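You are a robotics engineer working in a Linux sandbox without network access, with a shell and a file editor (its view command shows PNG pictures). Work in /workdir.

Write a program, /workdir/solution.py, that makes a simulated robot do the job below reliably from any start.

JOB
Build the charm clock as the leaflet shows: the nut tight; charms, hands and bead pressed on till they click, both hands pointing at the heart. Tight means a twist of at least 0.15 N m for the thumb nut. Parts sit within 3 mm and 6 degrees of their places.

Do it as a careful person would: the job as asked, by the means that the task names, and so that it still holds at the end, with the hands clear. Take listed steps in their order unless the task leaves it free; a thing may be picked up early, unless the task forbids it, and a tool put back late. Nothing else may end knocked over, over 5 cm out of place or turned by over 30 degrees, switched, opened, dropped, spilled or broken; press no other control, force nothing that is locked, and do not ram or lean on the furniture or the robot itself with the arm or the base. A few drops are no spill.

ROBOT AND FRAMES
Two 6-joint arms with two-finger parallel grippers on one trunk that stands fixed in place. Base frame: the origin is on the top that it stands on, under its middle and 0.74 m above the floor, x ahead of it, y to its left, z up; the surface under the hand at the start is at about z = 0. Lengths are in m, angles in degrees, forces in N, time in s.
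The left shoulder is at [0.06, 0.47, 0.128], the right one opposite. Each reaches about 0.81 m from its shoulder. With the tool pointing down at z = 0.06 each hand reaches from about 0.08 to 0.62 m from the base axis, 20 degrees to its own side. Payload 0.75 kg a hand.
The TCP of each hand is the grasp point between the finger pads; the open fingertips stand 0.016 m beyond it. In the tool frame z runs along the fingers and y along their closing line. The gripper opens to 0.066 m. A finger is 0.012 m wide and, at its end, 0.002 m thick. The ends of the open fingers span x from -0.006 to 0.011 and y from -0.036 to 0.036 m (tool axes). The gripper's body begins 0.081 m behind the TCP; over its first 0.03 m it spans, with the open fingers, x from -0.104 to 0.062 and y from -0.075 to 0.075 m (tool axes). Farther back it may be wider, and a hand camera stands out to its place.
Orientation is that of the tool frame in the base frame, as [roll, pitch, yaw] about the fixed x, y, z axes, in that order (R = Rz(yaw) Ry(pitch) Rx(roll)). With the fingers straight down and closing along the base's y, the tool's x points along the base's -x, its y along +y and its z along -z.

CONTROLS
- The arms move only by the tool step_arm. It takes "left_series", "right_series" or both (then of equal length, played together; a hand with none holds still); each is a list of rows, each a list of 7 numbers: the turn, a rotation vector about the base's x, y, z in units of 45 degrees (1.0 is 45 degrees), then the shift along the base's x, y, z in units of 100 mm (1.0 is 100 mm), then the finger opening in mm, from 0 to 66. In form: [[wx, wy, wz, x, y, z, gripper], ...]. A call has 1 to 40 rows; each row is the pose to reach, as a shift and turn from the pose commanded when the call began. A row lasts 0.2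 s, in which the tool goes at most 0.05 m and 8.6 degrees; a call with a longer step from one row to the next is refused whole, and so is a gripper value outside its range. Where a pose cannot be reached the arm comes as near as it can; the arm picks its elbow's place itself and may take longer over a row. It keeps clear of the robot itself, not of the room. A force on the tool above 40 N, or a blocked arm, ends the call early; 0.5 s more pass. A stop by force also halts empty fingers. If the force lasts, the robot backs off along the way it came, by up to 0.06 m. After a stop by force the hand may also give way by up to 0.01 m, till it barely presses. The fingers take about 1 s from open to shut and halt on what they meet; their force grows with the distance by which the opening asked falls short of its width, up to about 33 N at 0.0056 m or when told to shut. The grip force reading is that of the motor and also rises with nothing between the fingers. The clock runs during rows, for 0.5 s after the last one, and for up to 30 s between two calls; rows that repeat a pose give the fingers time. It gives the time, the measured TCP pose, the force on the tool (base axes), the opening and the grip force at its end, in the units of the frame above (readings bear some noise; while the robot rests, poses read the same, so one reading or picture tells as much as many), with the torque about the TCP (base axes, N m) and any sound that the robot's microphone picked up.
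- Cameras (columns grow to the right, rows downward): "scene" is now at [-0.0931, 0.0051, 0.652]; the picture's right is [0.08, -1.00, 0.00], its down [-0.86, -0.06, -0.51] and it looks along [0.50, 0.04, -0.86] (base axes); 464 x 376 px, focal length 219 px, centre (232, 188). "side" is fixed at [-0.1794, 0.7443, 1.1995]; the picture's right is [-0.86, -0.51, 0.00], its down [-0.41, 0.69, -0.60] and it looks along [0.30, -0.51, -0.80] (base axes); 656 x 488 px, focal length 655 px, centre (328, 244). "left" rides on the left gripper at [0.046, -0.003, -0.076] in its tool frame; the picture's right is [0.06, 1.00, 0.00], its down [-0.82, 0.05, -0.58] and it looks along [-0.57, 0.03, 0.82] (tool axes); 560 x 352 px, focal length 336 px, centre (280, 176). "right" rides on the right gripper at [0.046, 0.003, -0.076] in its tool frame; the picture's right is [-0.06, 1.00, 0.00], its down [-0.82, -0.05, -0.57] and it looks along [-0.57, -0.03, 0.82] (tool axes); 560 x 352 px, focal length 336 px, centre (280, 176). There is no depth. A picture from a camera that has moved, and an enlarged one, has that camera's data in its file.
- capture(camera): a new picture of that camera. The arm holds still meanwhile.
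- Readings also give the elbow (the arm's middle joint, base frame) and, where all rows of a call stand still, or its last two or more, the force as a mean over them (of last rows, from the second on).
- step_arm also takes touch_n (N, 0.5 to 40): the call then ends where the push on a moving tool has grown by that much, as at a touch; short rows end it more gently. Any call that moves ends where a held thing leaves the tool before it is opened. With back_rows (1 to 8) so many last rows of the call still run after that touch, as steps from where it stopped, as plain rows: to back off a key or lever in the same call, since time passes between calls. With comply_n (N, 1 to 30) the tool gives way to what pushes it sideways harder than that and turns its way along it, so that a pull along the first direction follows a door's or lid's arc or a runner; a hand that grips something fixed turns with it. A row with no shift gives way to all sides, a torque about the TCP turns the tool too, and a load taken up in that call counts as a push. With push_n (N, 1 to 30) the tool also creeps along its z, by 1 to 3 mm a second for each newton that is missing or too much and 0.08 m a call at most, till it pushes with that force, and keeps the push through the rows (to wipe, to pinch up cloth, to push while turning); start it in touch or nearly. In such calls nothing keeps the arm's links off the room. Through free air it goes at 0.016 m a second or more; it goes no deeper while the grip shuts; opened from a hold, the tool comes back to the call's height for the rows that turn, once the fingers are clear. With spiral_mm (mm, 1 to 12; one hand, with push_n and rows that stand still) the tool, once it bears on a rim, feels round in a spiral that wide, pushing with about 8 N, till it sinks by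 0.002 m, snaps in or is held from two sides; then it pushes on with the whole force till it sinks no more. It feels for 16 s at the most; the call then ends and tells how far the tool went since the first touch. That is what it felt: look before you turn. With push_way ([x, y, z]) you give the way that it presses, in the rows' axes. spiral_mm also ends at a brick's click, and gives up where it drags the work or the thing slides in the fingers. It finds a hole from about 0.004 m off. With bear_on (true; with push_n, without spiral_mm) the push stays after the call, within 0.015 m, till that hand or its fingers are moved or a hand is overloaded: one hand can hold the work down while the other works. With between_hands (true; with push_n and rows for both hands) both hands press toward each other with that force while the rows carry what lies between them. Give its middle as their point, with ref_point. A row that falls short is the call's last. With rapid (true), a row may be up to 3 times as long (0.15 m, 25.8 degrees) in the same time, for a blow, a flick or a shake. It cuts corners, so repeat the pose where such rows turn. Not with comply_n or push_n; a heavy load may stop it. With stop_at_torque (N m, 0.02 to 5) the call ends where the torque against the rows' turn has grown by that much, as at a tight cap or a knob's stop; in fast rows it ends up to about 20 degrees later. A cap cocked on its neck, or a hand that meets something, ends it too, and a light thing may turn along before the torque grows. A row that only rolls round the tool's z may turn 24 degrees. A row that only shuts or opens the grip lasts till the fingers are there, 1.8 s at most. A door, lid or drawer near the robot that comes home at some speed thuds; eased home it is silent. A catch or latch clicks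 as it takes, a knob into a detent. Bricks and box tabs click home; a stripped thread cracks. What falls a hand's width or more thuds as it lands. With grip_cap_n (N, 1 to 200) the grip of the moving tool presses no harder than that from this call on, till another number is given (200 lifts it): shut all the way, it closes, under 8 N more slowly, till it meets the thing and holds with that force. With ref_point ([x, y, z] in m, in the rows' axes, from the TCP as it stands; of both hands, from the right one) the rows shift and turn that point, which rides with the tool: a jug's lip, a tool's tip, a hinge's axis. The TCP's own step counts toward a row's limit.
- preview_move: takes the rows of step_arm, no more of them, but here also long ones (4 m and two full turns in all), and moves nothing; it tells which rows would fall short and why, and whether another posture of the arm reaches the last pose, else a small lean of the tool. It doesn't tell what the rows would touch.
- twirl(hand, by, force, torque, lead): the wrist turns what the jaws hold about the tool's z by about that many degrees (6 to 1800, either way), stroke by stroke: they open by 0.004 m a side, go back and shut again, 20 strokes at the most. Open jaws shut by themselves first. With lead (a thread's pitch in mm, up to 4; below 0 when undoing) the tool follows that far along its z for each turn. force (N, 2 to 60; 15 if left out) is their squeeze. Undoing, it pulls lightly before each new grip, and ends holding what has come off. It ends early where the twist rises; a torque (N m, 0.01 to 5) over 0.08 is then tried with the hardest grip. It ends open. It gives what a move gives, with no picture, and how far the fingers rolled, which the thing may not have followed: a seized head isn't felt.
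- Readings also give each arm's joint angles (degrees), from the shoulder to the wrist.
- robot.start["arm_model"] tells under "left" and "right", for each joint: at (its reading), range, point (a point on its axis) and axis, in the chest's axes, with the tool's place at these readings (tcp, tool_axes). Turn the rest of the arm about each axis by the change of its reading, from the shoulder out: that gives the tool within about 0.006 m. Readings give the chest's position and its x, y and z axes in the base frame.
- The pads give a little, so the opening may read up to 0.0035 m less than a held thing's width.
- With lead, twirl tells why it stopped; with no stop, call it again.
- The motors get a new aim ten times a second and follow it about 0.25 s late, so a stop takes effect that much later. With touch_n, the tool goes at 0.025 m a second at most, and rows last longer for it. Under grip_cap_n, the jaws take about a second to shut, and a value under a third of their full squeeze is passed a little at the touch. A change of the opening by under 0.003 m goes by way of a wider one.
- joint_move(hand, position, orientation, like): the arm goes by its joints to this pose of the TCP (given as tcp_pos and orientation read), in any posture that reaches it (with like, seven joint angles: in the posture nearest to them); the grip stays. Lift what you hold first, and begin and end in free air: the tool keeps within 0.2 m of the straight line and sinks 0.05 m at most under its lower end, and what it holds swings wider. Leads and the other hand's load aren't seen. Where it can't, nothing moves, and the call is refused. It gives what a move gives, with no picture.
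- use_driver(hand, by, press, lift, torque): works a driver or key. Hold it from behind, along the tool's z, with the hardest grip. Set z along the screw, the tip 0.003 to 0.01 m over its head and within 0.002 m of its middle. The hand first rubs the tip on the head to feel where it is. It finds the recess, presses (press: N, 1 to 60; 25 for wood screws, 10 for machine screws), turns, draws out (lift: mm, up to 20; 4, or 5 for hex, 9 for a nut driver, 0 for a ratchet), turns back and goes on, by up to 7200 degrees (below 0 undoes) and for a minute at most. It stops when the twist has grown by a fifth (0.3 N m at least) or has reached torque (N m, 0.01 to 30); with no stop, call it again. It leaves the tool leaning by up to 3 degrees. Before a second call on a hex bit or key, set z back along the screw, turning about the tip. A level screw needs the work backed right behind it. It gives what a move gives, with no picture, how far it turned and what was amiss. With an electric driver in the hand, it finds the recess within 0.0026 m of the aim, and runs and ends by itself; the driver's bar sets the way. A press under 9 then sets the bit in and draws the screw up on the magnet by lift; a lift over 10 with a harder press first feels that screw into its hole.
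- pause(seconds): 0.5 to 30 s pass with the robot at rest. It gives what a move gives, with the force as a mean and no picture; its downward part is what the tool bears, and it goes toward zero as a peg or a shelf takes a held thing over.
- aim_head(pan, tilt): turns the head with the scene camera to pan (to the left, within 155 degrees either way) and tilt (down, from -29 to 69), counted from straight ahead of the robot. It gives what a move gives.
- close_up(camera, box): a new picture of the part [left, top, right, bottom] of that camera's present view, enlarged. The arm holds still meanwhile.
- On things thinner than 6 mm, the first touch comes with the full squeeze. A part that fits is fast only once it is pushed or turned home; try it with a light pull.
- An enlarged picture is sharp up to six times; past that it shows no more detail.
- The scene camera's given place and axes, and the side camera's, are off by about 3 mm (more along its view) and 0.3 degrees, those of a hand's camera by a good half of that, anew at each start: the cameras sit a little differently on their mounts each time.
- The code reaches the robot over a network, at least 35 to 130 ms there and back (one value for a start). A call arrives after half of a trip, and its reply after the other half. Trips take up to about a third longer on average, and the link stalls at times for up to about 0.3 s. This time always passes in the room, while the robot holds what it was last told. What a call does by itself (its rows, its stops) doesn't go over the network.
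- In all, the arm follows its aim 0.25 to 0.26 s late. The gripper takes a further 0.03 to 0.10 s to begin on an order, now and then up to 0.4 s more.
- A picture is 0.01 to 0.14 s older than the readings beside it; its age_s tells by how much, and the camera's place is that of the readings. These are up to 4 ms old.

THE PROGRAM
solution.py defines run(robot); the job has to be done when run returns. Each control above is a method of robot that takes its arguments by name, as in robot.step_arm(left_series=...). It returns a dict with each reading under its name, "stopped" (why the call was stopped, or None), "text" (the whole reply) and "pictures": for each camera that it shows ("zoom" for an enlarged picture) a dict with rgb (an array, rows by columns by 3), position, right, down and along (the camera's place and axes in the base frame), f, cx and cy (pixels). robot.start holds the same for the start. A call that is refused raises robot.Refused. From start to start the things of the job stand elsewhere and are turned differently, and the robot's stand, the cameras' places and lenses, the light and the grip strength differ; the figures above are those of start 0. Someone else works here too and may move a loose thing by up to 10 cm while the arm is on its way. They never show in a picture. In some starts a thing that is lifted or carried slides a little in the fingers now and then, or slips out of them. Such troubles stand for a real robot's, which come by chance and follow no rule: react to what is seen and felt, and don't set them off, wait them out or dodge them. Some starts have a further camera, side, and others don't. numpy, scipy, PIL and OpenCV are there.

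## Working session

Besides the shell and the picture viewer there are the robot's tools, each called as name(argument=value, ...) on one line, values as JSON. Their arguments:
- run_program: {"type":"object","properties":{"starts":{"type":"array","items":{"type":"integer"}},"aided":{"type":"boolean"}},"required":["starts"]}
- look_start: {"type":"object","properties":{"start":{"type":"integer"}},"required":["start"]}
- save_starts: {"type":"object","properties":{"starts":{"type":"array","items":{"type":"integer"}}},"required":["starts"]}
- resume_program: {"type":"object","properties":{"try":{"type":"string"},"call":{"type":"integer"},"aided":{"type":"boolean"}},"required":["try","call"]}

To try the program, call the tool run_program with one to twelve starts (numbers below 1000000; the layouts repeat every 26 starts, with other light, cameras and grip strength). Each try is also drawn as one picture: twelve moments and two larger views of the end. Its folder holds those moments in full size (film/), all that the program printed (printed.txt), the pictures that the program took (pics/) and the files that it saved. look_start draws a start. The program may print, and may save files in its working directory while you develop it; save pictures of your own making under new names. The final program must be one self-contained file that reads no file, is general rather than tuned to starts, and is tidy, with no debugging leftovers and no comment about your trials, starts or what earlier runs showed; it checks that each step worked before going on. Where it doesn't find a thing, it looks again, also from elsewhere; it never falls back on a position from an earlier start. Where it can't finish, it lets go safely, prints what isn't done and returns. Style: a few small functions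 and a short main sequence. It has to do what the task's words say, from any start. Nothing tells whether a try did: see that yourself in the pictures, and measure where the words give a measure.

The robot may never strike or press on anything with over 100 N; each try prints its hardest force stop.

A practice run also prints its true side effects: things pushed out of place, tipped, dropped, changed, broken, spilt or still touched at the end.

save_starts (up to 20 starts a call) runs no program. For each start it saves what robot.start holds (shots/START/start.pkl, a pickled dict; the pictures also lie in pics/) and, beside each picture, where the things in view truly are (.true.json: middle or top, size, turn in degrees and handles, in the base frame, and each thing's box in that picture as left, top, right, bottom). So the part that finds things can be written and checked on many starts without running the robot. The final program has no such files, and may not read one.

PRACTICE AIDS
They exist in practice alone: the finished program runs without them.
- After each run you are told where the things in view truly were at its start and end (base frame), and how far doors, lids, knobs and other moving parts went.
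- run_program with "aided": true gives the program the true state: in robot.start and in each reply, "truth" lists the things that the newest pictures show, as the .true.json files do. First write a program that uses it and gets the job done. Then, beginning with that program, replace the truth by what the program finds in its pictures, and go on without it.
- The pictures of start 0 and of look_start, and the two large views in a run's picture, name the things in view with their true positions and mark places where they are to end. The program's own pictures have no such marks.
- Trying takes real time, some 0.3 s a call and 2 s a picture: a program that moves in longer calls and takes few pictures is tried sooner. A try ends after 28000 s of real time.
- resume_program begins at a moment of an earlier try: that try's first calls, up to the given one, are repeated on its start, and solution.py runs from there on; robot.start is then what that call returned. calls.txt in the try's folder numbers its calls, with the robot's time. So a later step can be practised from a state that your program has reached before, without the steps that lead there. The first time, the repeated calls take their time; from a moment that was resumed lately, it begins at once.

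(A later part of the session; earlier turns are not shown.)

run_program(starts=[1014,1015,1016,1017,1018,1019,1020,1021,1022,1023,1024,1025])

```text
start 1014: the program ran to its end; ended at 643 s after 669 calls; force stops 0; side effects: none; picture: runs/059_start1014/film.png
truly, at the start (base frame, m): clock case middle [0.332, 0.007, 0.037], turned -88.0 degrees; clock dial middle [0.426, 0.399, 0.008], turned 109.0 degrees; thumb nut middle [0.11, 0.134, 0.005], turned 129.0 degrees; flower charm middle [0.274, -0.132, 0.006], turned -31.0 degrees; star charm middle [0.235, -0.249, 0.006], turned 113.0 degrees; flower charm middle [0.163, -0.308, 0.006], turned -154.0 degrees; heart charm middle [0.281, -0.312, 0.006], turned -57.0 degrees; flower charm middle [0.284, -0.19, 0.006], turned -45.0 degrees; flower charm middle [0.288, -0.255, 0.006], turned -20.0 degrees; star charm middle [0.364, -0.326, 0.006], turned 6.0 degrees; flower charm middle [0.29, -0.405, 0.006], turned 88.0 degrees; flower charm middle [0.344, -0.188, 0.006], turned -57.0 degrees; star charm middle [0.449, -0.269, 0.006], turned -176.0 degrees; flower charm middle [0.461, -0.342, 0.006], turned -176.0 degrees; flower charm middle [0.525, -0.309, 0.006], turned 111.0 degrees; hour hand middle [0.168, 0.091, 0.005], turned 10.0 degrees
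truly, at the end (base frame, m): clock case middle [0.325, 0.012, 0.037], turned -78.0 degrees; clock dial middle [0.324, 0.012, 0.032], turned -77.0 degrees; thumb nut middle [0.325, 0.012, 0.044], turned 144.0 degrees; flower charm middle [0.254, 0.034, 0.036], turned -5.0 degrees; star charm middle [0.251, -0.003, 0.036], turned 139.0 degrees; flower charm middle [0.373, -0.043, 0.036], turned -148.0 degrees; heart charm middle [0.396, 0.029, 0.036], turned -77.0 degrees; flower charm middle [0.275, 0.066, 0.036], turned -5.0 degrees; flower charm middle [0.396, -0.01, 0.036], turned -5.0 degrees; star charm middle [0.308, 0.086, 0.036], turned 67.0 degrees; flower charm middle [0.269, -0.038, 0.036], turned 139.0 degrees; flower charm middle [0.347, 0.083, 0.036], turned -5.0 degrees; star charm middle [0.339, -0.061, 0.036], turned -151.0 degrees; flower charm middle [0.301, -0.059, 0.036], turned -149.0 degrees; flower charm middle [0.378, 0.063, 0.036], turned 139.0 degrees; hour hand middle [0.343, 0.016, 0.055], turned -78.0 degrees
star at 3: the star at 3 popped off again
The clock is built.

start 1015: the program ran to its end; ended at 699 s after 917 calls; force stops 0; side effects: none; picture: runs/059_start1015/film.png
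truly, at the start (base frame, m): clock case middle [0.281, 0.036, 0.037], turned -165.0 degrees; clock dial middle [0.271, 0.45, 0.016], turned 83.0 degrees; thumb nut middle [0.43, 0.196, 0.005], turned -86.0 degrees; flower charm middle [0.111, -0.054, 0.006], turned -2.0 degrees; star charm middle [0.025, -0.099, 0.006], turned 94.0 degrees; flower charm middle [0.102, -0.197, 0.006], turned 143.0 degrees; heart charm middle [0.038, -0.345, 0.006], turned -75.0 degrees; flower charm middle [0.14, -0.131, 0.006], turned -173.0 degrees; flower charm middle [0.223, -0.24, 0.006], turned -90.0 degrees; star charm middle [0.376, -0.193, 0.006], turned -11.0 degrees; flower charm middle [0.208, -0.368, 0.006], turned -98.0 degrees; flower charm middle [0.26, -0.142, 0.006], turned 0.0 degrees; star charm middle [0.285, -0.189, 0.006], turned 7.0 degrees; flower charm middle [0.281, -0.262, 0.006], turned -6.0 degrees; flower charm middle [0.374, -0.313, 0.006], turned -98.0 degrees; hour hand middle [0.15, 0.278, 0.005], turned -19.0 degrees
truly, at the end (base frame, m): clock case middle [0.276, 0.046, 0.037], turned -159.0 degrees; clock dial middle [0.276, 0.047, 0.032], turned -159.0 degrees; thumb nut middle [0.276, 0.046, 0.044], turned -130.0 degrees; flower charm middle [0.204, 0.059, 0.036], turned -16.0 degrees; star charm middle [0.208, 0.022, 0.036], turned 55.0 degrees; flower charm middle [0.229, -0.009, 0.036], turned 129.0 degrees; heart charm middle [0.302, -0.022, 0.036], turned -158.0 degrees; flower charm middle [0.218, 0.094, 0.036], turned -159.0 degrees; flower charm middle [0.264, -0.027, 0.036], turned -87.0 degrees; star charm middle [0.347, 0.073, 0.036], turned -15.0 degrees; flower charm middle [0.334, -0.001, 0.036], turned -85.0 degrees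; flower charm middle [0.289, 0.121, 0.036], turned 56.0 degrees; star charm middle [0.251, 0.117, 0.036], turned 57.0 degrees; flower charm middle [0.35, 0.035, 0.036], turned -14.0 degrees; flower charm middle [0.323, 0.103, 0.036], turned -86.0 degrees; hour hand middle [0.283, 0.028, 0.055], turned -160.0 degrees
star at 3: the star at 3 popped off again
blue flower at 7: the blue flower at 7 popped off again
The clock is built.

start 1016: the program ran to its end; ended at 642 s after 793 calls; force stops 0; side effects: none; picture: runs/059_start1016/film.png
truly, at the start (base frame, m): clock case middle [0.343, -0.039, 0.037], turned -89.0 degrees; clock dial middle [0.265, 0.302, 0.016], turned 103.0 degrees; thumb nut middle [0.244, -0.267, 0.005], turned 166.0 degrees; flower charm middle [0.059, -0.177, 0.006], turned 87.0 degrees; star charm middle [0.108, -0.229, 0.006], turned 79.0 degrees; flower charm middle [0.062, -0.339, 0.006], turned 81.0 degrees; heart charm middle [0.337, -0.509, 0.006], turned -179.0 degrees; flower charm middle [0.291, -0.218, 0.006], turned -70.0 degrees; flower charm middle [0.308, -0.314, 0.006], turned -21.0 degrees; star charm middle [0.232, -0.33, 0.006], turned -67.0 degrees; flower charm middle [0.195, -0.414, 0.006], turned -62.0 degrees; flower charm middle [0.38, -0.219, 0.006], turned 20.0 degrees; star charm middle [0.222, -0.184, 0.006], turned 118.0 degrees; flower charm middle [0.383, -0.381, 0.006], turned -141.0 degrees; flower charm middle [0.38, -0.463, 0.006], turned -85.0 degrees; hour hand middle [0.172, 0.075, 0.005], turned 16.0 degrees
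truly, at the end (base frame, m): clock case middle [0.34, -0.043, 0.037], turned -84.0 degrees; clock dial middle [0.341, -0.043, 0.032], turned -84.0 degrees; thumb nut middle [0.34, -0.043, 0.044], turned 163.0 degrees; flower charm middle [0.311, -0.11, 0.036], turned 60.0 degrees; star charm middle [0.349, -0.115, 0.036], turned 60.0 degrees; flower charm middle [0.4, 0.002, 0.036], turned 134.0 degrees; heart charm middle [0.414, -0.035, 0.036], turned -83.0 degrees; flower charm middle [0.385, -0.103, 0.036], turned -83.0 degrees; flower charm middle [0.409, -0.073, 0.036], turned -12.0 degrees; star charm middle [0.334, 0.031, 0.036], turned -11.0 degrees; flower charm middle [0.296, 0.018, 0.036], turned 133.0 degrees; flower charm middle [0.371, 0.026, 0.036], turned 61.0 degrees; star charm middle [0.266, -0.05, 0.036], turned 133.0 degrees; flower charm middle [0.273, -0.014, 0.036], turned -84.0 degrees; flower charm middle [0.282, -0.087, 0.036], turned -11.0 degrees; hour hand middle [0.359, -0.041, 0.055], turned -83.0 degrees
The clock is built.

start 1017: the program ran to its end; ended at 719 s after 720 calls; force stops 0; side effects: none; picture: runs/059_start1017/film.png
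truly, at the start (base frame, m): clock case middle [0.205, -0.023, 0.037], turned -88.0 degrees; clock dial middle [0.343, 0.289, 0.02], turned 6.0 degrees; thumb nut middle [0.111, 0.172, 0.005], turned -151.0 degrees; flower charm middle [0.178, -0.199, 0.006], turned -17.0 degrees; star charm middle [0.18, -0.258, 0.006], turned -157.0 degrees; flower charm middle [0.099, -0.242, 0.006], turned 112.0 degrees; heart charm middle [0.171, -0.396, 0.006], turned 118.0 degrees; flower charm middle [0.254, -0.183, 0.006], turned 55.0 degrees; flower charm middle [0.261, -0.25, 0.006], turned -23.0 degrees; star charm middle [0.235, -0.31, 0.006], turned 84.0 degrees; flower charm middle [0.254, -0.368, 0.006], turned -180.0 degrees; flower charm middle [0.398, -0.172, 0.006], turned 125.0 degrees; star charm middle [0.316, -0.25, 0.006], turned 166.0 degrees; flower charm middle [0.396, -0.307, 0.006], turned -155.0 degrees; flower charm middle [0.298, -0.331, 0.006], turned -85.0 degrees; hour hand middle [0.17, 0.193, 0.005], turned -8.0 degrees
truly, at the end (base frame, m): clock case middle [0.201, -0.019, 0.037], turned -89.0 degrees; clock dial middle [0.201, -0.019, 0.032], turned -90.0 degrees; thumb nut middle [0.201, -0.019, 0.044], turned -172.0 degrees; flower charm middle [0.165, -0.083, 0.036], turned -18.0 degrees; star charm middle [0.2, -0.093, 0.036], turned -162.0 degrees; flower charm middle [0.137, -0.055, 0.036], turned 126.0 degrees; heart charm middle [0.275, -0.019, 0.036], turned -89.0 degrees; flower charm middle [0.239, -0.082, 0.036], turned 54.0 degrees; flower charm middle [0.266, -0.056, 0.036], turned -18.0 degrees; star charm middle [0.2, 0.057, 0.036], turned 126.0 degrees; flower charm middle [0.264, 0.018, 0.036], turned -162.0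 degrees; flower charm middle [0.137, 0.019, 0.036], turned 127.0 degrees; star charm middle [0.126, -0.019, 0.036], turned -162.0 degrees; flower charm middle [0.238, 0.045, 0.036], turned -90.0 degrees; flower charm middle [0.165, 0.045, 0.036], turned -18.0 degrees; hour hand middle [0.22, -0.019, 0.055], turned -91.0 degrees
pink flower at 5: the pink flower is not where it was
pink flower at 5: the pink flower slipped out
The clock is built.

start 1018: the program ran to its end; ended at 623 s after 665 calls; force stops 0; side effects: none; picture: runs/059_start1018/film.png
truly, at the start (base frame, m): clock case middle [0.336, 0.018, 0.037], turned -86.0 degrees; clock dial middle [0.49, 0.285, 0.024], turned 132.0 degrees; thumb nut middle [0.254, 0.157, 0.005], turned 71.0 degrees; flower charm middle [0.12, -0.207, 0.006], turned -135.0 degrees; star charm middle [0.253, -0.252, 0.006], turned 109.0 degrees; flower charm middle [0.179, -0.219, 0.006], turned 24.0 degrees; heart charm middle [0.282, -0.337, 0.006], turned 82.0 degrees; flower charm middle [0.425, -0.235, 0.006], turned -71.0 degrees; flower charm middle [0.215, -0.132, 0.006], turned -53.0 degrees; star charm middle [0.42, -0.363, 0.006], turned -65.0 degrees; flower charm middle [0.314, -0.415, 0.006], turned 157.0 degrees; flower charm middle [0.494, -0.158, 0.006], turned 8.0 degrees; star charm middle [0.303, -0.159, 0.006], turned 2.0 degrees; flower charm middle [0.363, -0.255, 0.006], turned 46.0 degrees; flower charm middle [0.482, -0.379, 0.006], turned 34.0 degrees; hour hand middle [0.273, 0.223, 0.005], turned 32.0 degrees
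truly, at the end (base frame, m): clock case middle [0.326, 0.024, 0.037], turned -87.0 degrees; clock dial middle [0.326, 0.024, 0.032], turned -87.0 degrees; thumb nut middle [0.326, 0.024, 0.044], turned 56.0 degrees; flower charm middle [0.391, -0.009, 0.036], turned -158.0 degrees; star charm middle [0.251, 0.021, 0.036], turned 129.0 degrees; flower charm middle [0.286, 0.087, 0.036], turned 58.0 degrees; heart charm middle [0.4, 0.028, 0.036], turned -86.0 degrees; flower charm middle [0.265, -0.016, 0.036], turned -14.0 degrees; flower charm middle [0.26, 0.058, 0.036], turned -15.0 degrees; star charm middle [0.331, -0.05, 0.036], turned -14.0 degrees; flower charm middle [0.365, -0.038, 0.036], turned -159.0 degrees; flower charm middle [0.359, 0.091, 0.036], turned 58.0 degrees; star charm middle [0.322, 0.099, 0.036], turned 58.0 degrees; flower charm middle [0.293, -0.041, 0.036], turned 57.0 degrees; flower charm middle [0.388, 0.066, 0.036], turned 58.0 degrees; hour hand middle [0.345, 0.025, 0.055], turned -87.0 degrees
The clock is built.

start 1019: the program ran to its end; ended at 630 s after 718 calls; force stops 0; side effects: none; picture: runs/059_start1019/film.png
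truly, at the start (base frame, m): clock case middle [0.339, -0.013, 0.037], turned -91.0 degrees; clock dial middle [0.291, 0.347, 0.017], turned 84.0 degrees; thumb nut middle [0.177, 0.126, 0.005], turned -35.0 degrees; flower charm middle [0.27, -0.159, 0.006], turned -154.0 degrees; star charm middle [0.113, -0.16, 0.006], turned 12.0 degrees; flower charm middle [0.209, -0.247, 0.006], turned -119.0 degrees; heart charm middle [0.174, -0.427, 0.006], turned -174.0 degrees; flower charm middle [0.362, -0.191, 0.006], turned -136.0 degrees; flower charm middle [0.279, -0.262, 0.006], turned -65.0 degrees; star charm middle [0.331, -0.35, 0.006], turned -29.0 degrees; flower charm middle [0.277, -0.382, 0.006], turned 45.0 degrees; flower charm middle [0.436, -0.2, 0.006], turned 99.0 degrees; star charm middle [0.432, -0.258, 0.006], turned 168.0 degrees; flower charm middle [0.389, -0.337, 0.006], turned 51.0 degrees; flower charm middle [0.326, -0.46, 0.006], turned 131.0 degrees; hour hand middle [0.225, 0.252, 0.005], turned -30.0 degrees
truly, at the end (base frame, m): clock case middle [0.336, -0.021, 0.037], turned -81.0 degrees; clock dial middle [0.336, -0.021, 0.032], turned -82.0 degrees; thumb nut middle [0.336, -0.021, 0.044], turned -48.0 degrees; flower charm middle [0.404, -0.049, 0.036], turned -153.0 degrees; star charm middle [0.348, -0.094, 0.036], turned -10.0 degrees; flower charm middle [0.291, 0.037, 0.036], turned -81.0 degrees; heart charm middle [0.409, -0.01, 0.036], turned -81.0 degrees; flower charm middle [0.393, 0.024, 0.036], turned -154.0 degrees; flower charm middle [0.268, 0.007, 0.036], turned -10.0 degrees; star charm middle [0.327, 0.052, 0.036], turned -9.0 degrees; flower charm middle [0.382, -0.078, 0.036], turned 62.0 degrees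; flower charm middle [0.308, -0.089, 0.036], turned 134.0 degrees; star charm middle [0.261, -0.032, 0.036], turned -154.0 degrees; flower charm middle [0.364, 0.049, 0.036], turned 63.0 degrees; flower charm middle [0.277, -0.067, 0.036], turned -153.0 degrees; hour hand middle [0.355, -0.019, 0.055], turned -83.0 degrees
The clock is built.

start 1020: the program ran to its end; ended at 709 s after 831 calls; force stops 0; side effects: none; picture: runs/059_start1020/film.png
truly, at the start (base frame, m): clock case middle [0.343, -0.015, 0.037], turned -95.0 degrees; clock dial middle [0.435, 0.365, 0.02], turned 63.0 degrees; thumb nut middle [0.489, 0.101, 0.005], turned 152.0 degrees; flower charm middle [0.213, -0.274, 0.006], turned -39.0 degrees; star charm middle [0.124, -0.175, 0.006], turned -39.0 degrees; flower charm middle [0.152, -0.278, 0.006], turned 111.0 degrees; heart charm middle [0.188, -0.484, 0.006], turned -64.0 degrees; flower charm middle [0.267, -0.217, 0.006], turned 169.0 degrees; flower charm middle [0.36, -0.218, 0.006], turned 36.0 degrees; star charm middle [0.288, -0.283, 0.006], turned 24.0 degrees; flower charm middle [0.221, -0.412, 0.006], turned -148.0 degrees; flower charm middle [0.455, -0.229, 0.006], turned 112.0 degrees; star charm middle [0.35, -0.304, 0.006], turned -180.0 degrees; flower charm middle [0.339, -0.389, 0.006], turned -95.0 degrees; flower charm middle [0.404, -0.368, 0.006], turned -61.0 degrees; hour hand middle [0.194, 0.191, 0.005], turned 31.0 degrees
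truly, at the end (base frame, m): clock case middle [0.331, -0.033, 0.037], turned -97.0 degrees; clock dial middle [0.332, -0.033, 0.032], turned -97.0 degrees; thumb nut middle [0.331, -0.033, 0.044], turned 139.0 degrees; flower charm middle [0.288, -0.092, 0.036], turned -25.0 degrees; star charm middle [0.342, 0.04, 0.036], turned -25.0 degrees; flower charm middle [0.399, -0.003, 0.036], turned 119.0 degrees; heart charm middle [0.405, -0.042, 0.036], turned -98.0 degrees; flower charm middle [0.302, 0.035, 0.036], turned -170.0 degrees; flower charm middle [0.391, -0.077, 0.036], turned 47.0 degrees; star charm middle [0.324, -0.105, 0.036], turned 46.0 degrees; flower charm middle [0.263, -0.062, 0.036], turned -97.0 degrees; flower charm middle [0.376, 0.027, 0.036], turned 119.0 degrees; star charm middle [0.257, -0.024, 0.036], turned -169.0 degrees; flower charm middle [0.273, 0.012, 0.036], turned -25.0 degrees; flower charm middle [0.361, -0.101, 0.036], turned -25.0 degrees; hour hand middle [0.35, -0.035, 0.055], turned -97.0 degrees
hour hand: the hour hand is not where it was
bead: the bead did not click
The clock is built.

start 1021: the program ran to its end; ended at 626 s after 733 calls; force stops 0; side effects: none; picture: runs/059_start1021/film.png
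truly, at the start (base frame, m): clock case middle [0.272, 0.102, 0.037], turned 120.0 degrees; clock dial middle [0.376, 0.401, 0.016], turned -70.0 degrees; thumb nut middle [0.458, 0.007, 0.005], turned 42.0 degrees; flower charm middle [0.191, -0.081, 0.006], turned 64.0 degrees; star charm middle [0.208, -0.249, 0.006], turned 72.0 degrees; flower charm middle [0.271, -0.162, 0.006], turned 163.0 degrees; heart charm middle [0.308, -0.391, 0.006], turned -135.0 degrees; flower charm middle [0.331, -0.101, 0.006], turned -64.0 degrees; flower charm middle [0.368, -0.158, 0.006], turned 1.0 degrees; star charm middle [0.345, -0.252, 0.006], turned 40.0 degrees; flower charm middle [0.367, -0.351, 0.006], turned 70.0 degrees; flower charm middle [0.416, -0.07, 0.006], turned 119.0 degrees; star charm middle [0.464, -0.18, 0.006], turned 176.0 degrees; flower charm middle [0.413, -0.162, 0.006], turned -177.0 degrees; flower charm middle [0.317, -0.302, 0.006], turned -88.0 degrees; hour hand middle [0.185, 0.32, 0.005], turned -13.0 degrees
truly, at the end (base frame, m): clock case middle [0.261, 0.114, 0.037], turned 117.0 degrees; clock dial middle [0.26, 0.115, 0.032], turned 117.0 degrees; thumb nut middle [0.261, 0.114, 0.044], turned 15.0 degrees; flower charm middle [0.187, 0.119, 0.036], turned 45.0 degrees; star charm middle [0.226, 0.182, 0.036], turned 118.0 degrees; flower charm middle [0.3, 0.177, 0.036], turned -171.0 degrees; heart charm middle [0.195, 0.081, 0.036], turned 117.0 degrees; flower charm middle [0.198, 0.154, 0.036], turned -98.0 degrees; flower charm middle [0.335, 0.112, 0.036], turned 46.0 degrees; star charm middle [0.327, 0.149, 0.036], turned 46.0 degrees; flower charm middle [0.322, 0.075, 0.036], turned 117.0 degrees; flower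 charm middle [0.263, 0.188, 0.036], turned -171.0 degrees; star charm middle [0.294, 0.047, 0.036], turned -98.0 degrees; flower charm middle [0.256, 0.041, 0.036], turned -171.0 degrees; flower charm middle [0.221, 0.052, 0.036], turned -27.0 degrees; hour hand middle [0.244, 0.105, 0.055], turned 117.0 degrees
The clock is built.

start 1022: the program ran to its end; ended at 697 s after 760 calls; force stops 0; side effects: none; picture: runs/059_start1022/film.png
truly, at the start (base frame, m): clock case middle [0.437, 0.002, 0.037], turned 5.0 degrees; clock dial middle [0.218, 0.298, 0.013], turned 74.0 degrees; thumb nut middle [0.199, 0.062, 0.005], turned -160.0 degrees; flower charm middle [0.245, -0.024, 0.006], turned 64.0 degrees; star charm middle [0.202, -0.201, 0.006], turned -127.0 degrees; flower charm middle [0.286, -0.367, 0.006], turned -139.0 degrees; heart charm middle [0.19, -0.425, 0.006], turned -133.0 degrees; flower charm middle [0.279, -0.155, 0.006], turned 90.0 degrees; flower charm middle [0.368, -0.148, 0.006], turned -13.0 degrees; star charm middle [0.292, -0.272, 0.006], turned 24.0 degrees; flower charm middle [0.386, -0.387, 0.006], turned -96.0 degrees; flower charm middle [0.31, -0.206, 0.006], turned -109.0 degrees; star charm middle [0.504, -0.171, 0.006], turned 151.0 degrees; flower charm middle [0.416, -0.281, 0.006], turned -164.0 degrees; flower charm middle [0.351, -0.264, 0.006], turned 0.0 degrees; minute hand middle [0.317, 0.228, 0.004], turned -10.0 degrees
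truly, at the end (base frame, m): clock case middle [0.408, 0.038, 0.037], turned 16.0 degrees; clock dial middle [0.408, 0.039, 0.032], turned 17.0 degrees; thumb nut middle [0.408, 0.038, 0.044], turned -139.0 degrees; flower charm middle [0.424, 0.112, 0.036], turned 89.0 degrees; star charm middle [0.336, 0.016, 0.036], turned -126.0 degrees; flower charm middle [0.353, 0.089, 0.036], turned -126.0 degrees; heart charm middle [0.386, 0.11, 0.036], turned 16.0 degrees; flower charm middle [0.458, 0.094, 0.036], turned 90.0 degrees; flower charm middle [0.337, 0.056, 0.036], turned 17.0 degrees; star charm middle [0.431, -0.031, 0.036], turned 17.0 degrees; flower charm middle [0.358, -0.016, 0.036], turned -55.0 degrees; flower charm middle [0.479, 0.022, 0.036], turned -126.0 degrees; star charm middle [0.478, 0.06, 0.036], turned -127.0 degrees; flower charm middle [0.391, -0.034, 0.036], turned -127.0 degrees; flower charm middle [0.463, -0.011, 0.036], turned 17.0 degrees; hour hand middle [0.402, 0.056, 0.055], turned 17.0 degrees
pink flower at 2: the pink flower slipped out
The clock is built.

start 1023: the program ran to its end; ended at 649 s after 715 calls; force stops 0; side effects: none; picture: runs/059_start1023/film.png
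truly, at the start (base frame, m): clock case middle [0.342, -0.05, 0.037], turned -93.0 degrees; clock dial middle [0.379, 0.29, 0.014], turned 19.0 degrees; thumb nut middle [0.512, 0.085, 0.005], turned -152.0 degrees; flower charm middle [0.164, -0.123, 0.006], turned 92.0 degrees; star charm middle [0.223, -0.195, 0.006], turned -120.0 degrees; flower charm middle [0.146, -0.236, 0.006], turned -169.0 degrees; heart charm middle [0.198, -0.442, 0.006], turned -4.0 degrees; flower charm middle [0.406, -0.224, 0.006], turned -56.0 degrees; flower charm middle [0.334, -0.22, 0.006], turned -29.0 degrees; star charm middle [0.321, -0.323, 0.006], turned 121.0 degrees; flower charm middle [0.394, -0.369, 0.006], turned 85.0 degrees; flower charm middle [0.484, -0.196, 0.006], turned 146.0 degrees; star charm middle [0.508, -0.285, 0.006], turned 131.0 degrees; flower charm middle [0.417, -0.292, 0.006], turned -61.0 degrees; flower charm middle [0.477, -0.384, 0.006], turned 145.0 degrees; hour hand middle [0.223, 0.161, 0.005], turned -23.0 degrees
truly, at the end (base frame, m): clock case middle [0.34, -0.059, 0.037], turned -88.0 degrees; clock dial middle [0.339, -0.059, 0.032], turned -88.0 degrees; thumb nut middle [0.34, -0.059, 0.044], turned -164.0 degrees; flower charm middle [0.305, -0.124, 0.036], turned 55.0 degrees; star charm middle [0.265, -0.063, 0.036], turned -88.0 degrees; flower charm middle [0.401, -0.021, 0.036], turned -159.0 degrees; heart charm middle [0.413, -0.057, 0.036], turned -88.0 degrees; flower charm middle [0.301, 0.003, 0.036], turned -16.0 degrees; flower charm middle [0.405, -0.095, 0.036], turned -17.0 degrees; star charm middle [0.341, -0.132, 0.036], turned 128.0 degrees; flower charm middle [0.378, -0.122, 0.036], turned 129.0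 degrees; flower charm middle [0.373, 0.006, 0.036], turned -160.0 degrees; star charm middle [0.336, 0.014, 0.036], turned -160.0 degrees; flower charm middle [0.275, -0.025, 0.036], turned -16.0 degrees; flower charm middle [0.276, -0.099, 0.036], turned -159.0 degrees; hour hand middle [0.359, -0.059, 0.055], turned -89.0 degrees
hour hand: the hour hand is not where it was
hour hand: the hour hand is not where it was
The clock is built.

start 1024: the program ran to its end; ended at 596 s after 638 calls; force stops 0; side effects: none; picture: runs/059_start1024/film.png
truly, at the start (base frame, m): clock case middle [0.236, -0.007, 0.037], turned -16.0 degrees; clock dial middle [0.499, 0.275, 0.021], turned 55.0 degrees; thumb nut middle [0.407, 0.289, 0.005], turned -147.0 degrees; flower charm middle [0.303, -0.219, 0.006], turned 92.0 degrees; star charm middle [0.222, -0.263, 0.006], turned -75.0 degrees; flower charm middle [0.147, -0.327, 0.006], turned -118.0 degrees; heart charm middle [0.24, -0.346, 0.006], turned 77.0 degrees; flower charm middle [0.423, -0.108, 0.006], turned -76.0 degrees; flower charm middle [0.362, -0.196, 0.006], turned 142.0 degrees; star charm middle [0.381, -0.306, 0.006], turned 15.0 degrees; flower charm middle [0.345, -0.378, 0.006], turned 112.0 degrees; flower charm middle [0.52, -0.083, 0.006], turned 13.0 degrees; star charm middle [0.492, -0.213, 0.006], turned -109.0 degrees; flower charm middle [0.418, -0.244, 0.006], turned 102.0 degrees; flower charm middle [0.323, -0.285, 0.006], turned 80.0 degrees; hour hand middle [0.179, 0.176, 0.005], turned -23.0 degrees
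truly, at the end (base frame, m): clock case middle [0.231, -0.003, 0.037], turned -16.0 degrees; clock dial middle [0.232, -0.003, 0.032], turned -16.0 degrees; thumb nut middle [0.231, -0.003, 0.044], turned 160.0 degrees; flower charm middle [0.282, -0.055, 0.036], turned 128.0 degrees; star charm middle [0.162, 0.018, 0.036], turned -17.0 degrees; flower charm middle [0.249, -0.076, 0.036], turned -88.0 degrees; heart charm middle [0.252, 0.068, 0.036], turned -17.0 degrees; flower charm middle [0.161, -0.021, 0.036], turned -16.0 degrees; flower charm middle [0.177, -0.054, 0.036], turned -161.0 degrees; star charm middle [0.303, -0.022, 0.036], turned 55.0 degrees; flower charm middle [0.213, 0.069, 0.036], turned -160.0 degrees; flower charm middle [0.181, 0.051, 0.036], turned 56.0 degrees; star charm middle [0.211, -0.075, 0.036], turned -88.0 degrees; flower charm middle [0.284, 0.049, 0.036], turned 127.0 degrees; flower charm middle [0.303, 0.016, 0.036], turned 128.0 degrees; hour hand middle [0.237, 0.015, 0.055], turned -17.0 degrees
The clock is built.

start 1025: the program ran to its end; ended at 658 s after 728 calls; force stops 0; side effects: none; picture: runs/059_start1025/film.png
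truly, at the start (base frame, m): clock case middle [0.335, -0.003, 0.037], turned -100.0 degrees; clock dial middle [0.244, 0.305, 0.014], turned -24.0 degrees; thumb nut middle [0.517, -0.105, 0.005], turned -151.0 degrees; flower charm middle [0.15, -0.087, 0.006], turned 84.0 degrees; star charm middle [0.27, -0.238, 0.006], turned 151.0 degrees; flower charm middle [0.163, -0.229, 0.006], turned 158.0 degrees; heart charm middle [0.209, -0.456, 0.006], turned -172.0 degrees; flower charm middle [0.312, -0.154, 0.006], turned -89.0 degrees; flower charm middle [0.214, -0.163, 0.006], turned -9.0 degrees; star charm middle [0.346, -0.343, 0.006], turned -111.0 degrees; flower charm middle [0.402, -0.471, 0.006], turned 149.0 degrees; flower charm middle [0.466, -0.248, 0.006], turned 74.0 degrees; star charm middle [0.566, -0.262, 0.006], turned 57.0 degrees; flower charm middle [0.406, -0.302, 0.006], turned -134.0 degrees; flower charm middle [0.45, -0.383, 0.006], turned 37.0 degrees; hour hand middle [0.214, 0.158, 0.005], turned 24.0 degrees
truly, at the end (base frame, m): clock case middle [0.324, 0.014, 0.037], turned -107.0 degrees; clock dial middle [0.324, 0.014, 0.032], turned -108.0 degrees; thumb nut middle [0.324, 0.014, 0.044], turned -162.0 degrees; flower charm middle [0.274, 0.07, 0.036], turned 107.0 degrees; star charm middle [0.3, -0.056, 0.036], turned -180.0 degrees; flower charm middle [0.251, -0.001, 0.036], turned -180.0 degrees; heart charm middle [0.395, -0.008, 0.036], turned -107.0 degrees; flower charm middle [0.309, 0.086, 0.036], turned -108.0 degrees; flower charm middle [0.38, 0.064, 0.036], turned 36.0 degrees; star charm middle [0.255, 0.036, 0.036], turned -36.0 degrees; flower charm middle [0.396, 0.03, 0.036], turned -180.0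 degrees; flower charm middle [0.373, -0.04, 0.036], turned 106.0 degrees; star charm middle [0.347, 0.086, 0.036], turned 108.0 degrees; flower charm middle [0.269, -0.036, 0.036], turned -108.0 degrees; flower charm middle [0.339, -0.057, 0.036], turned 108.0 degrees; hour hand middle [0.342, 0.007, 0.055], turned -109.0 degrees
blue flower at 1: the blue flower at 1 popped off again
hour hand: the hour hand is not where it was
The clock is built.
```

```bash
cd /workdir && cat dev/last.py; python3 dev/last.py 059; ls runs/059_start1014 runs/059_start1014/film
```

```text
import sys,glob,re,cv2,numpy as np
ims=[]
for d in sorted(glob.glob(f'/workdir/runs/{sys.argv[1]}_*')):
    f=max(glob.glob(d+'/pics/*zoom.png'),key=lambda f:int(re.match(r'\d+',f.split('/')[-1]).group()))
    im=cv2.imread(f); h,w=im.shape[:2]; im=im[int(h*.1):int(h*.92),int(w*.12):int(w*.88)]; im=cv2.resize(im,(460,400),interpolation=cv2.INTER_AREA)
    cv2.putText(im,d.split('start')[-1],(3,16),0,0.6,(255,0,255),2); ims.append(im)
ims+=[0*ims[0]]*(-len(ims)%3)
cv2.imwrite('/workdir/m.png',np.vstack([np.hstack(ims[i:i+3]) for i in range(0,len(ims),3)]))
runs/059_start1014:
calls.txt
film
film.png
pics
printed.txt
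solution.py

runs/059_start1014/film:
00_0s.png
01_23s.png
02_52s.png
03_90s.png
04_134s.png
05_187s.png
06_232s.png
07_310s.png
08_428s.png
09_503s.png
10_588s.png
11_643s.png
```

View /workdir/m.png

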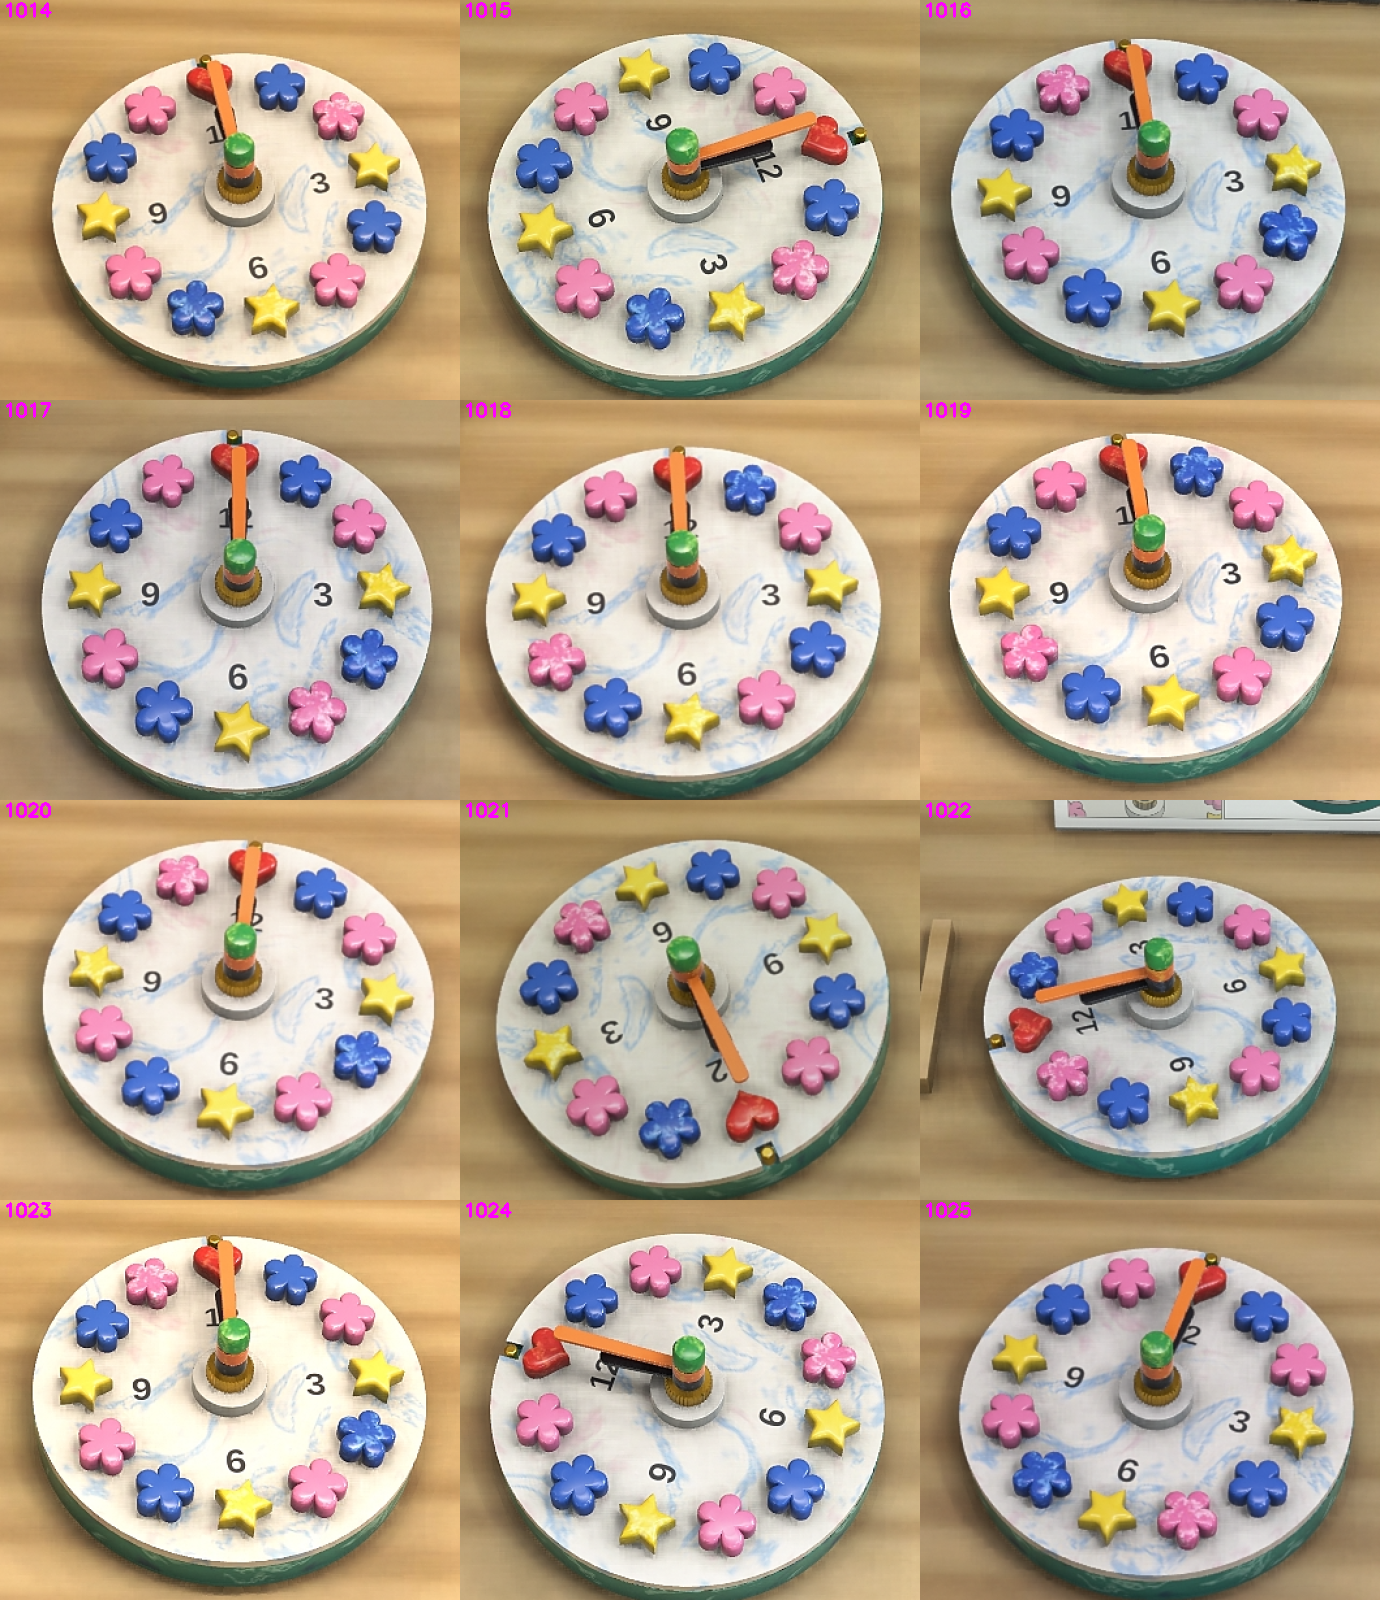

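```bash
cd /workdir && cat src/c_vision.py | head -330
```

```text
# ---------------------------------------------------------------- fitting models to pictures

# How much a pixel looks like each colour, from its shares of red, green and blue
# and its brightness. Each rises by about 1 from the surroundings to the thing.
LIKENESS = {
    "blue": lambda r, g, b, v: (b - np.maximum(r, g)) / 0.14,
    "pink": lambda r, g, b, v: np.minimum(r - g, 2.5 * (b - g)) / 0.14,
    "red": lambda r, g, b, v: (r - np.maximum(g, b)) / 0.22,
    "yellow": lambda r, g, b, v: np.minimum(2 * g - r - b, r - b) / 0.16,
    "brass": lambda r, g, b, v: (np.minimum(r, g) - b) / 0.13,
    "orange": lambda r, g, b, v: (r - g) / 0.12,
    "green": lambda r, g, b, v: (g - np.maximum(r, b)) / 0.16,
    "teal": lambda r, g, b, v: (np.minimum(g, b) - r) / 0.14,
    "black": lambda r, g, b, v: -np.log(r * v + 0.05) / 0.6 - np.maximum(r - b, 0) / 0.3,
    "white": lambda r, g, b, v: np.log(np.minimum(np.minimum(r, g), b) * v + 0.05) / 0.3,
}


def likeness(rgb, colour):
    total = rgb.sum(-1) + 0.08
    return LIKENESS[colour](*np.moveaxis(rgb + 0.08 / 3, -1, 0) / total, total)


class View:
    """A picture and the pose of the camera that took it."""

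    def __init__(self, picture, correction=np.eye(4), blockers=()):
        axes = np.stack([picture[k] for k in ("right", "down", "along")], 1)
        self.pose = correction @ pose(Rotation.from_matrix(axes).as_matrix(), picture["position"])
        self.rgb = cv2.GaussianBlur(picture["rgb"].astype(np.float32) / 255, (0, 0), 0.7)
        self.f, self.centre = picture["f"], np.array([picture["cx"], picture["cy"]]) - 0.5
        self.size = np.array(self.rgb.shape[1::-1])
        self.blockers = list(blockers)
        self.maps, self.mask = {}, None

    def local(self, points):
        return (np.asarray(points) - self.pose[:3, 3]) @ self.pose[:3, :3]

    def project(self, points):
        p = self.local(points)
        return self.centre + self.f * p[..., :2] / np.maximum(p[..., 2:], 0.005)

    def on_level(self, pixels, z):
        rays = (pixels - self.centre) / self.f @ self.pose[:3, :2].T + self.pose[:3, 2]
        return self.pose[:3, 3] + rays * (z - self.pose[2, 3]) / np.minimum(rays[..., 2:], -0.05)

    def shows(self, pixels, margin=0):
        return np.all((pixels >= margin) & (pixels <= self.size - 1 - margin), -1)

    def scale(self, point):
        """Pixels per metre at that point."""
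        return self.f / max(self.local(point)[2], 0.03)

    def hidden(self):
        """255 where something stands in the way."""
        if self.mask is None:
            self.mask = np.zeros(self.size[::-1], np.uint8)
            for solid, T in self.blockers:
                paint(self.mask, self, solid, T, 255, grow=3)
        return self.mask

    def likeness(self, colour):
        if colour not in self.maps:
            self.maps[colour] = likeness(self.rgb, colour).astype(np.float32)
        return self.maps[colour]

    def mend_glare(self):
        """Gives the washed-out pixels the colour of brass. Tells whether there were any."""
        glare = self.rgb[..., :2].min(-1) > 0.92
        self.rgb[glare], self.maps = (0.9, 0.7, 0.2), {}
        return glare.any()


def sample(image, pixels):
    pixels = pixels.astype(np.float32)
    return cv2.remap(image, pixels[..., 0], pixels[..., 1], cv2.INTER_LINEAR, borderMode=cv2.BORDER_REPLICATE)


def paint(canvas, view, solid, T, value, grow=0):
    """Draws the solid's image."""
    rings = np.round(np.clip(view.project(carry(T, solid.rings)), -9000, 9000) * 16).astype(np.int32)
    if solid.convex:
        shapes = [cv2.convexHull(rings.reshape(-1, 2))]
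    else:
        ahead = np.roll(rings, -1, 1)
        sides = np.stack([rings[:-1], ahead[:-1], ahead[1:], rings[1:]], 2)[:1 if T[2, 2] > 0.9 else None]
        shapes = [*rings, *sides.reshape(-1, 4, 2)]
    for shape in shapes:
        cv2.fillPoly(canvas, [shape], value, cv2.LINE_8, 4)
        if grow:
            cv2.polylines(canvas, [shape], True, value, 2 * grow, cv2.LINE_8, 4)


def outline(view, solids, T):
    """The visible outline: points of the model, their outward normals in the picture, and colours."""
    eye = carry(inv(T), view.pose[:3, 3])
    solids = sorted(solids, key=lambda s: (round(s.rings[0, 0, 2], 4), -norm(s.middle - eye)))
    labels = np.zeros(view.size[::-1], np.uint8)
    for k, solid in enumerate(solids, 1):
        paint(labels, view, solid, T, k)
    labels |= view.hidden()
    colours = np.array([""] + [s.colour for s in solids] + [""] * (255 - len(solids)))
    found = [(np.zeros((0, 3)), np.zeros((0, 2)), colours[:0])]
    for k, solid in enumerate(solids, 1):
        if not solid.colour:
            continue
        points, along, outward = solid.rim(eye)
        pixels, ahead, out = (view.project(carry(T, points + 1e-4 * d)) for d in (0, along, outward))
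        normals = (ahead - pixels)[:, ::-1] * [1, -1]
        normals *= np.sign(np.sum(normals * (out - pixels), 1))[:, None] / (norm(normals, axis=1)[:, None] + 1e-12)
        keep = view.shows(pixels, 5) & (view.local(carry(T, points))[:, 2] > 0.02)
        points, pixels, normals = points[keep], pixels[keep], normals[keep]
        inner, outer = (labels[tuple(np.round(pixels + d * normals).astype(int).T[::-1])] for d in (-1.5, 2.5))
        keep = (colours[inner] == solid.colour) & (outer < k) & (colours[outer] != solid.colour)
        found.append((points[keep], normals[keep], colours[np.full(keep.sum(), k)]))
    return [np.concatenate(column) for column in zip(*found)]


def edge_offsets(view, pixels, normals, colours, reach):
    """How far along each normal the colour's edge lies (pixels), and how clear it is (0 to 1)."""
    step = max(0.5, reach / 16)
    ticks = np.arange(-reach, reach + step / 2, step)
    line = pixels[:, None] + normals[:, None] * ticks[:, None]
    out = normals[:, None]
    fall = np.zeros(line.shape[:2])
    for colour in set(colours):
        mine, span = colours == colour, max(2.5, 1.5 * step)
        image = view.likeness(colour)
        fall[mine] = sample(image, (line - span * out)[mine]) - sample(image, (line + span * out)[mine])
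    clear = np.clip(fall * 1.6, 0, 1) * view.shows(line, 2)
    sharp = norm(sample(view.rgb, line - 1.2 * step * out) - sample(view.rgb, line + 1.2 * step * out), axis=-1)
    score = clear * (sharp + 0.01) * np.exp(-0.5 * (ticks / reach) ** 2)
    best, rows = np.clip(score.argmax(1), 1, len(ticks) - 2), np.arange(len(pixels))
    before, peak, after = (score[rows, best + i] for i in (-1, 0, 1))
    fine = np.clip(0.5 * (after - before) / np.maximum(2 * peak - before - after, 1e-9), -1, 1)
    return ticks[best] + fine * step, clear[rows, best] * (peak >= np.maximum(before, after))


def slide(view, solids, T, reach):
    """Slides the model across the picture to where its outline matches best. Gives the pose and a score."""
    points, normals, colours = outline(view, solids, T)
    if len(points) < 10:
        return T, 0.0
    keep = slice(None, None, 1 + len(points) // 250)
    points, normals, colours = carry(T, points[keep]), normals[keep], colours[keep]
    scale = view.scale(points.mean(0))
    step = max(1.0, reach * scale / 10)
    ticks = np.arange(-int(reach * scale / step), int(reach * scale / step) + 1) * step
    shifts = np.stack(np.meshgrid(ticks, ticks), -1).reshape(-1, 1, 2)
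    score = np.zeros(len(shifts))
    for colour in set(colours):
        mine = colours == colour
        pixels, out = view.project(points[mine]) + shifts, normals[mine] * max(2.0, step)
        fall = sample(view.likeness(colour), pixels - out) - sample(view.likeness(colour), pixels + out)
        score += np.clip(fall, -0.3, 1).sum(1) / len(points)
    best = np.argmax(score * (1 - 0.1 * (norm(shifts[:, 0], axis=1) / (reach * scale)) ** 2))
    return nudged(T, view.pose[:3, :2] @ shifts[best, 0] / scale), score[best]


def best_of(found):
    """Of pairs of a pose and its score, the best."""
    return max(found, key=lambda pair: pair[1])


def best_few(found, count):
    return [T for T, _ in sorted(found, key=lambda pair: -pair[1])[:count]]


def edge_misses(view, solids, T, reach):
    """A row for each point of the outline, in pixels: its move with each of the pose's six numbers,
    the offset of its edge, how clear that is, the offset that still counts as a hit, and its noise."""
    points, normals, colours = outline(view, solids, T)
    if len(points) < 5:
        return np.zeros((0, 10))
    points = carry(T, points)
    pixels, scale = view.project(points), view.scale(points.mean(0))
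    span = max(reach * scale, 0.7 * MM * scale, 3.0)
    offsets, clear = edge_offsets(view, pixels, normals, colours, span)
    steps = [1e-5] * 3 + [0.01] * 3
    moves = [carry(nudged(T, x[:3], x[3:]) @ inv(T), points) for x in np.diag(steps)]
    slopes = np.sum((view.project(np.array(moves)) - pixels) * normals, -1).T / steps
    noise = np.hypot(0.5, 0.15 * MM * scale) * np.sqrt(max(1, len(points) / 80))
    return np.c_[slopes, offsets, clear, np.full((len(points), 2), [max(span / 4, 0.8), noise])]


def fit(view, solids, T, reach, slack, prior=None):
    """Moves the model until its outline lies on the edges in the picture.

    slack tells how far it may well be from prior: x, y, z and three turns.
    Gives the pose and the share of the outline that found its edge.
    """
    prior = T if prior is None else prior
    stiffness = np.diag(1 / np.square(slack))
    for stage in (1, 0.6, 0.35, 0.2, 0.1, 0.1):
        rows = edge_misses(view, solids, T, reach * stage)
        if not len(rows):
            return T, 0.0
        slopes, (offsets, clear, spread, noise) = rows[:, :6], rows[:, 6:].T
        x = np.zeros(6)
        for softness in (3, 2, 1, 1, 1):
            weights = clear / (1 + ((offsets - slopes @ x) / (spread * softness)) ** 2) ** 2 / noise ** 2
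            x = np.linalg.solve(slopes.T * weights @ slopes + stiffness,
                                slopes.T * weights @ offsets + stiffness @ np.r_[gap(prior, T)])
        T = nudged(T, x[:3], x[3:])
    return T, np.mean((clear > 0.3) & (np.abs(offsets - slopes @ x) < 1.8 * spread))
```

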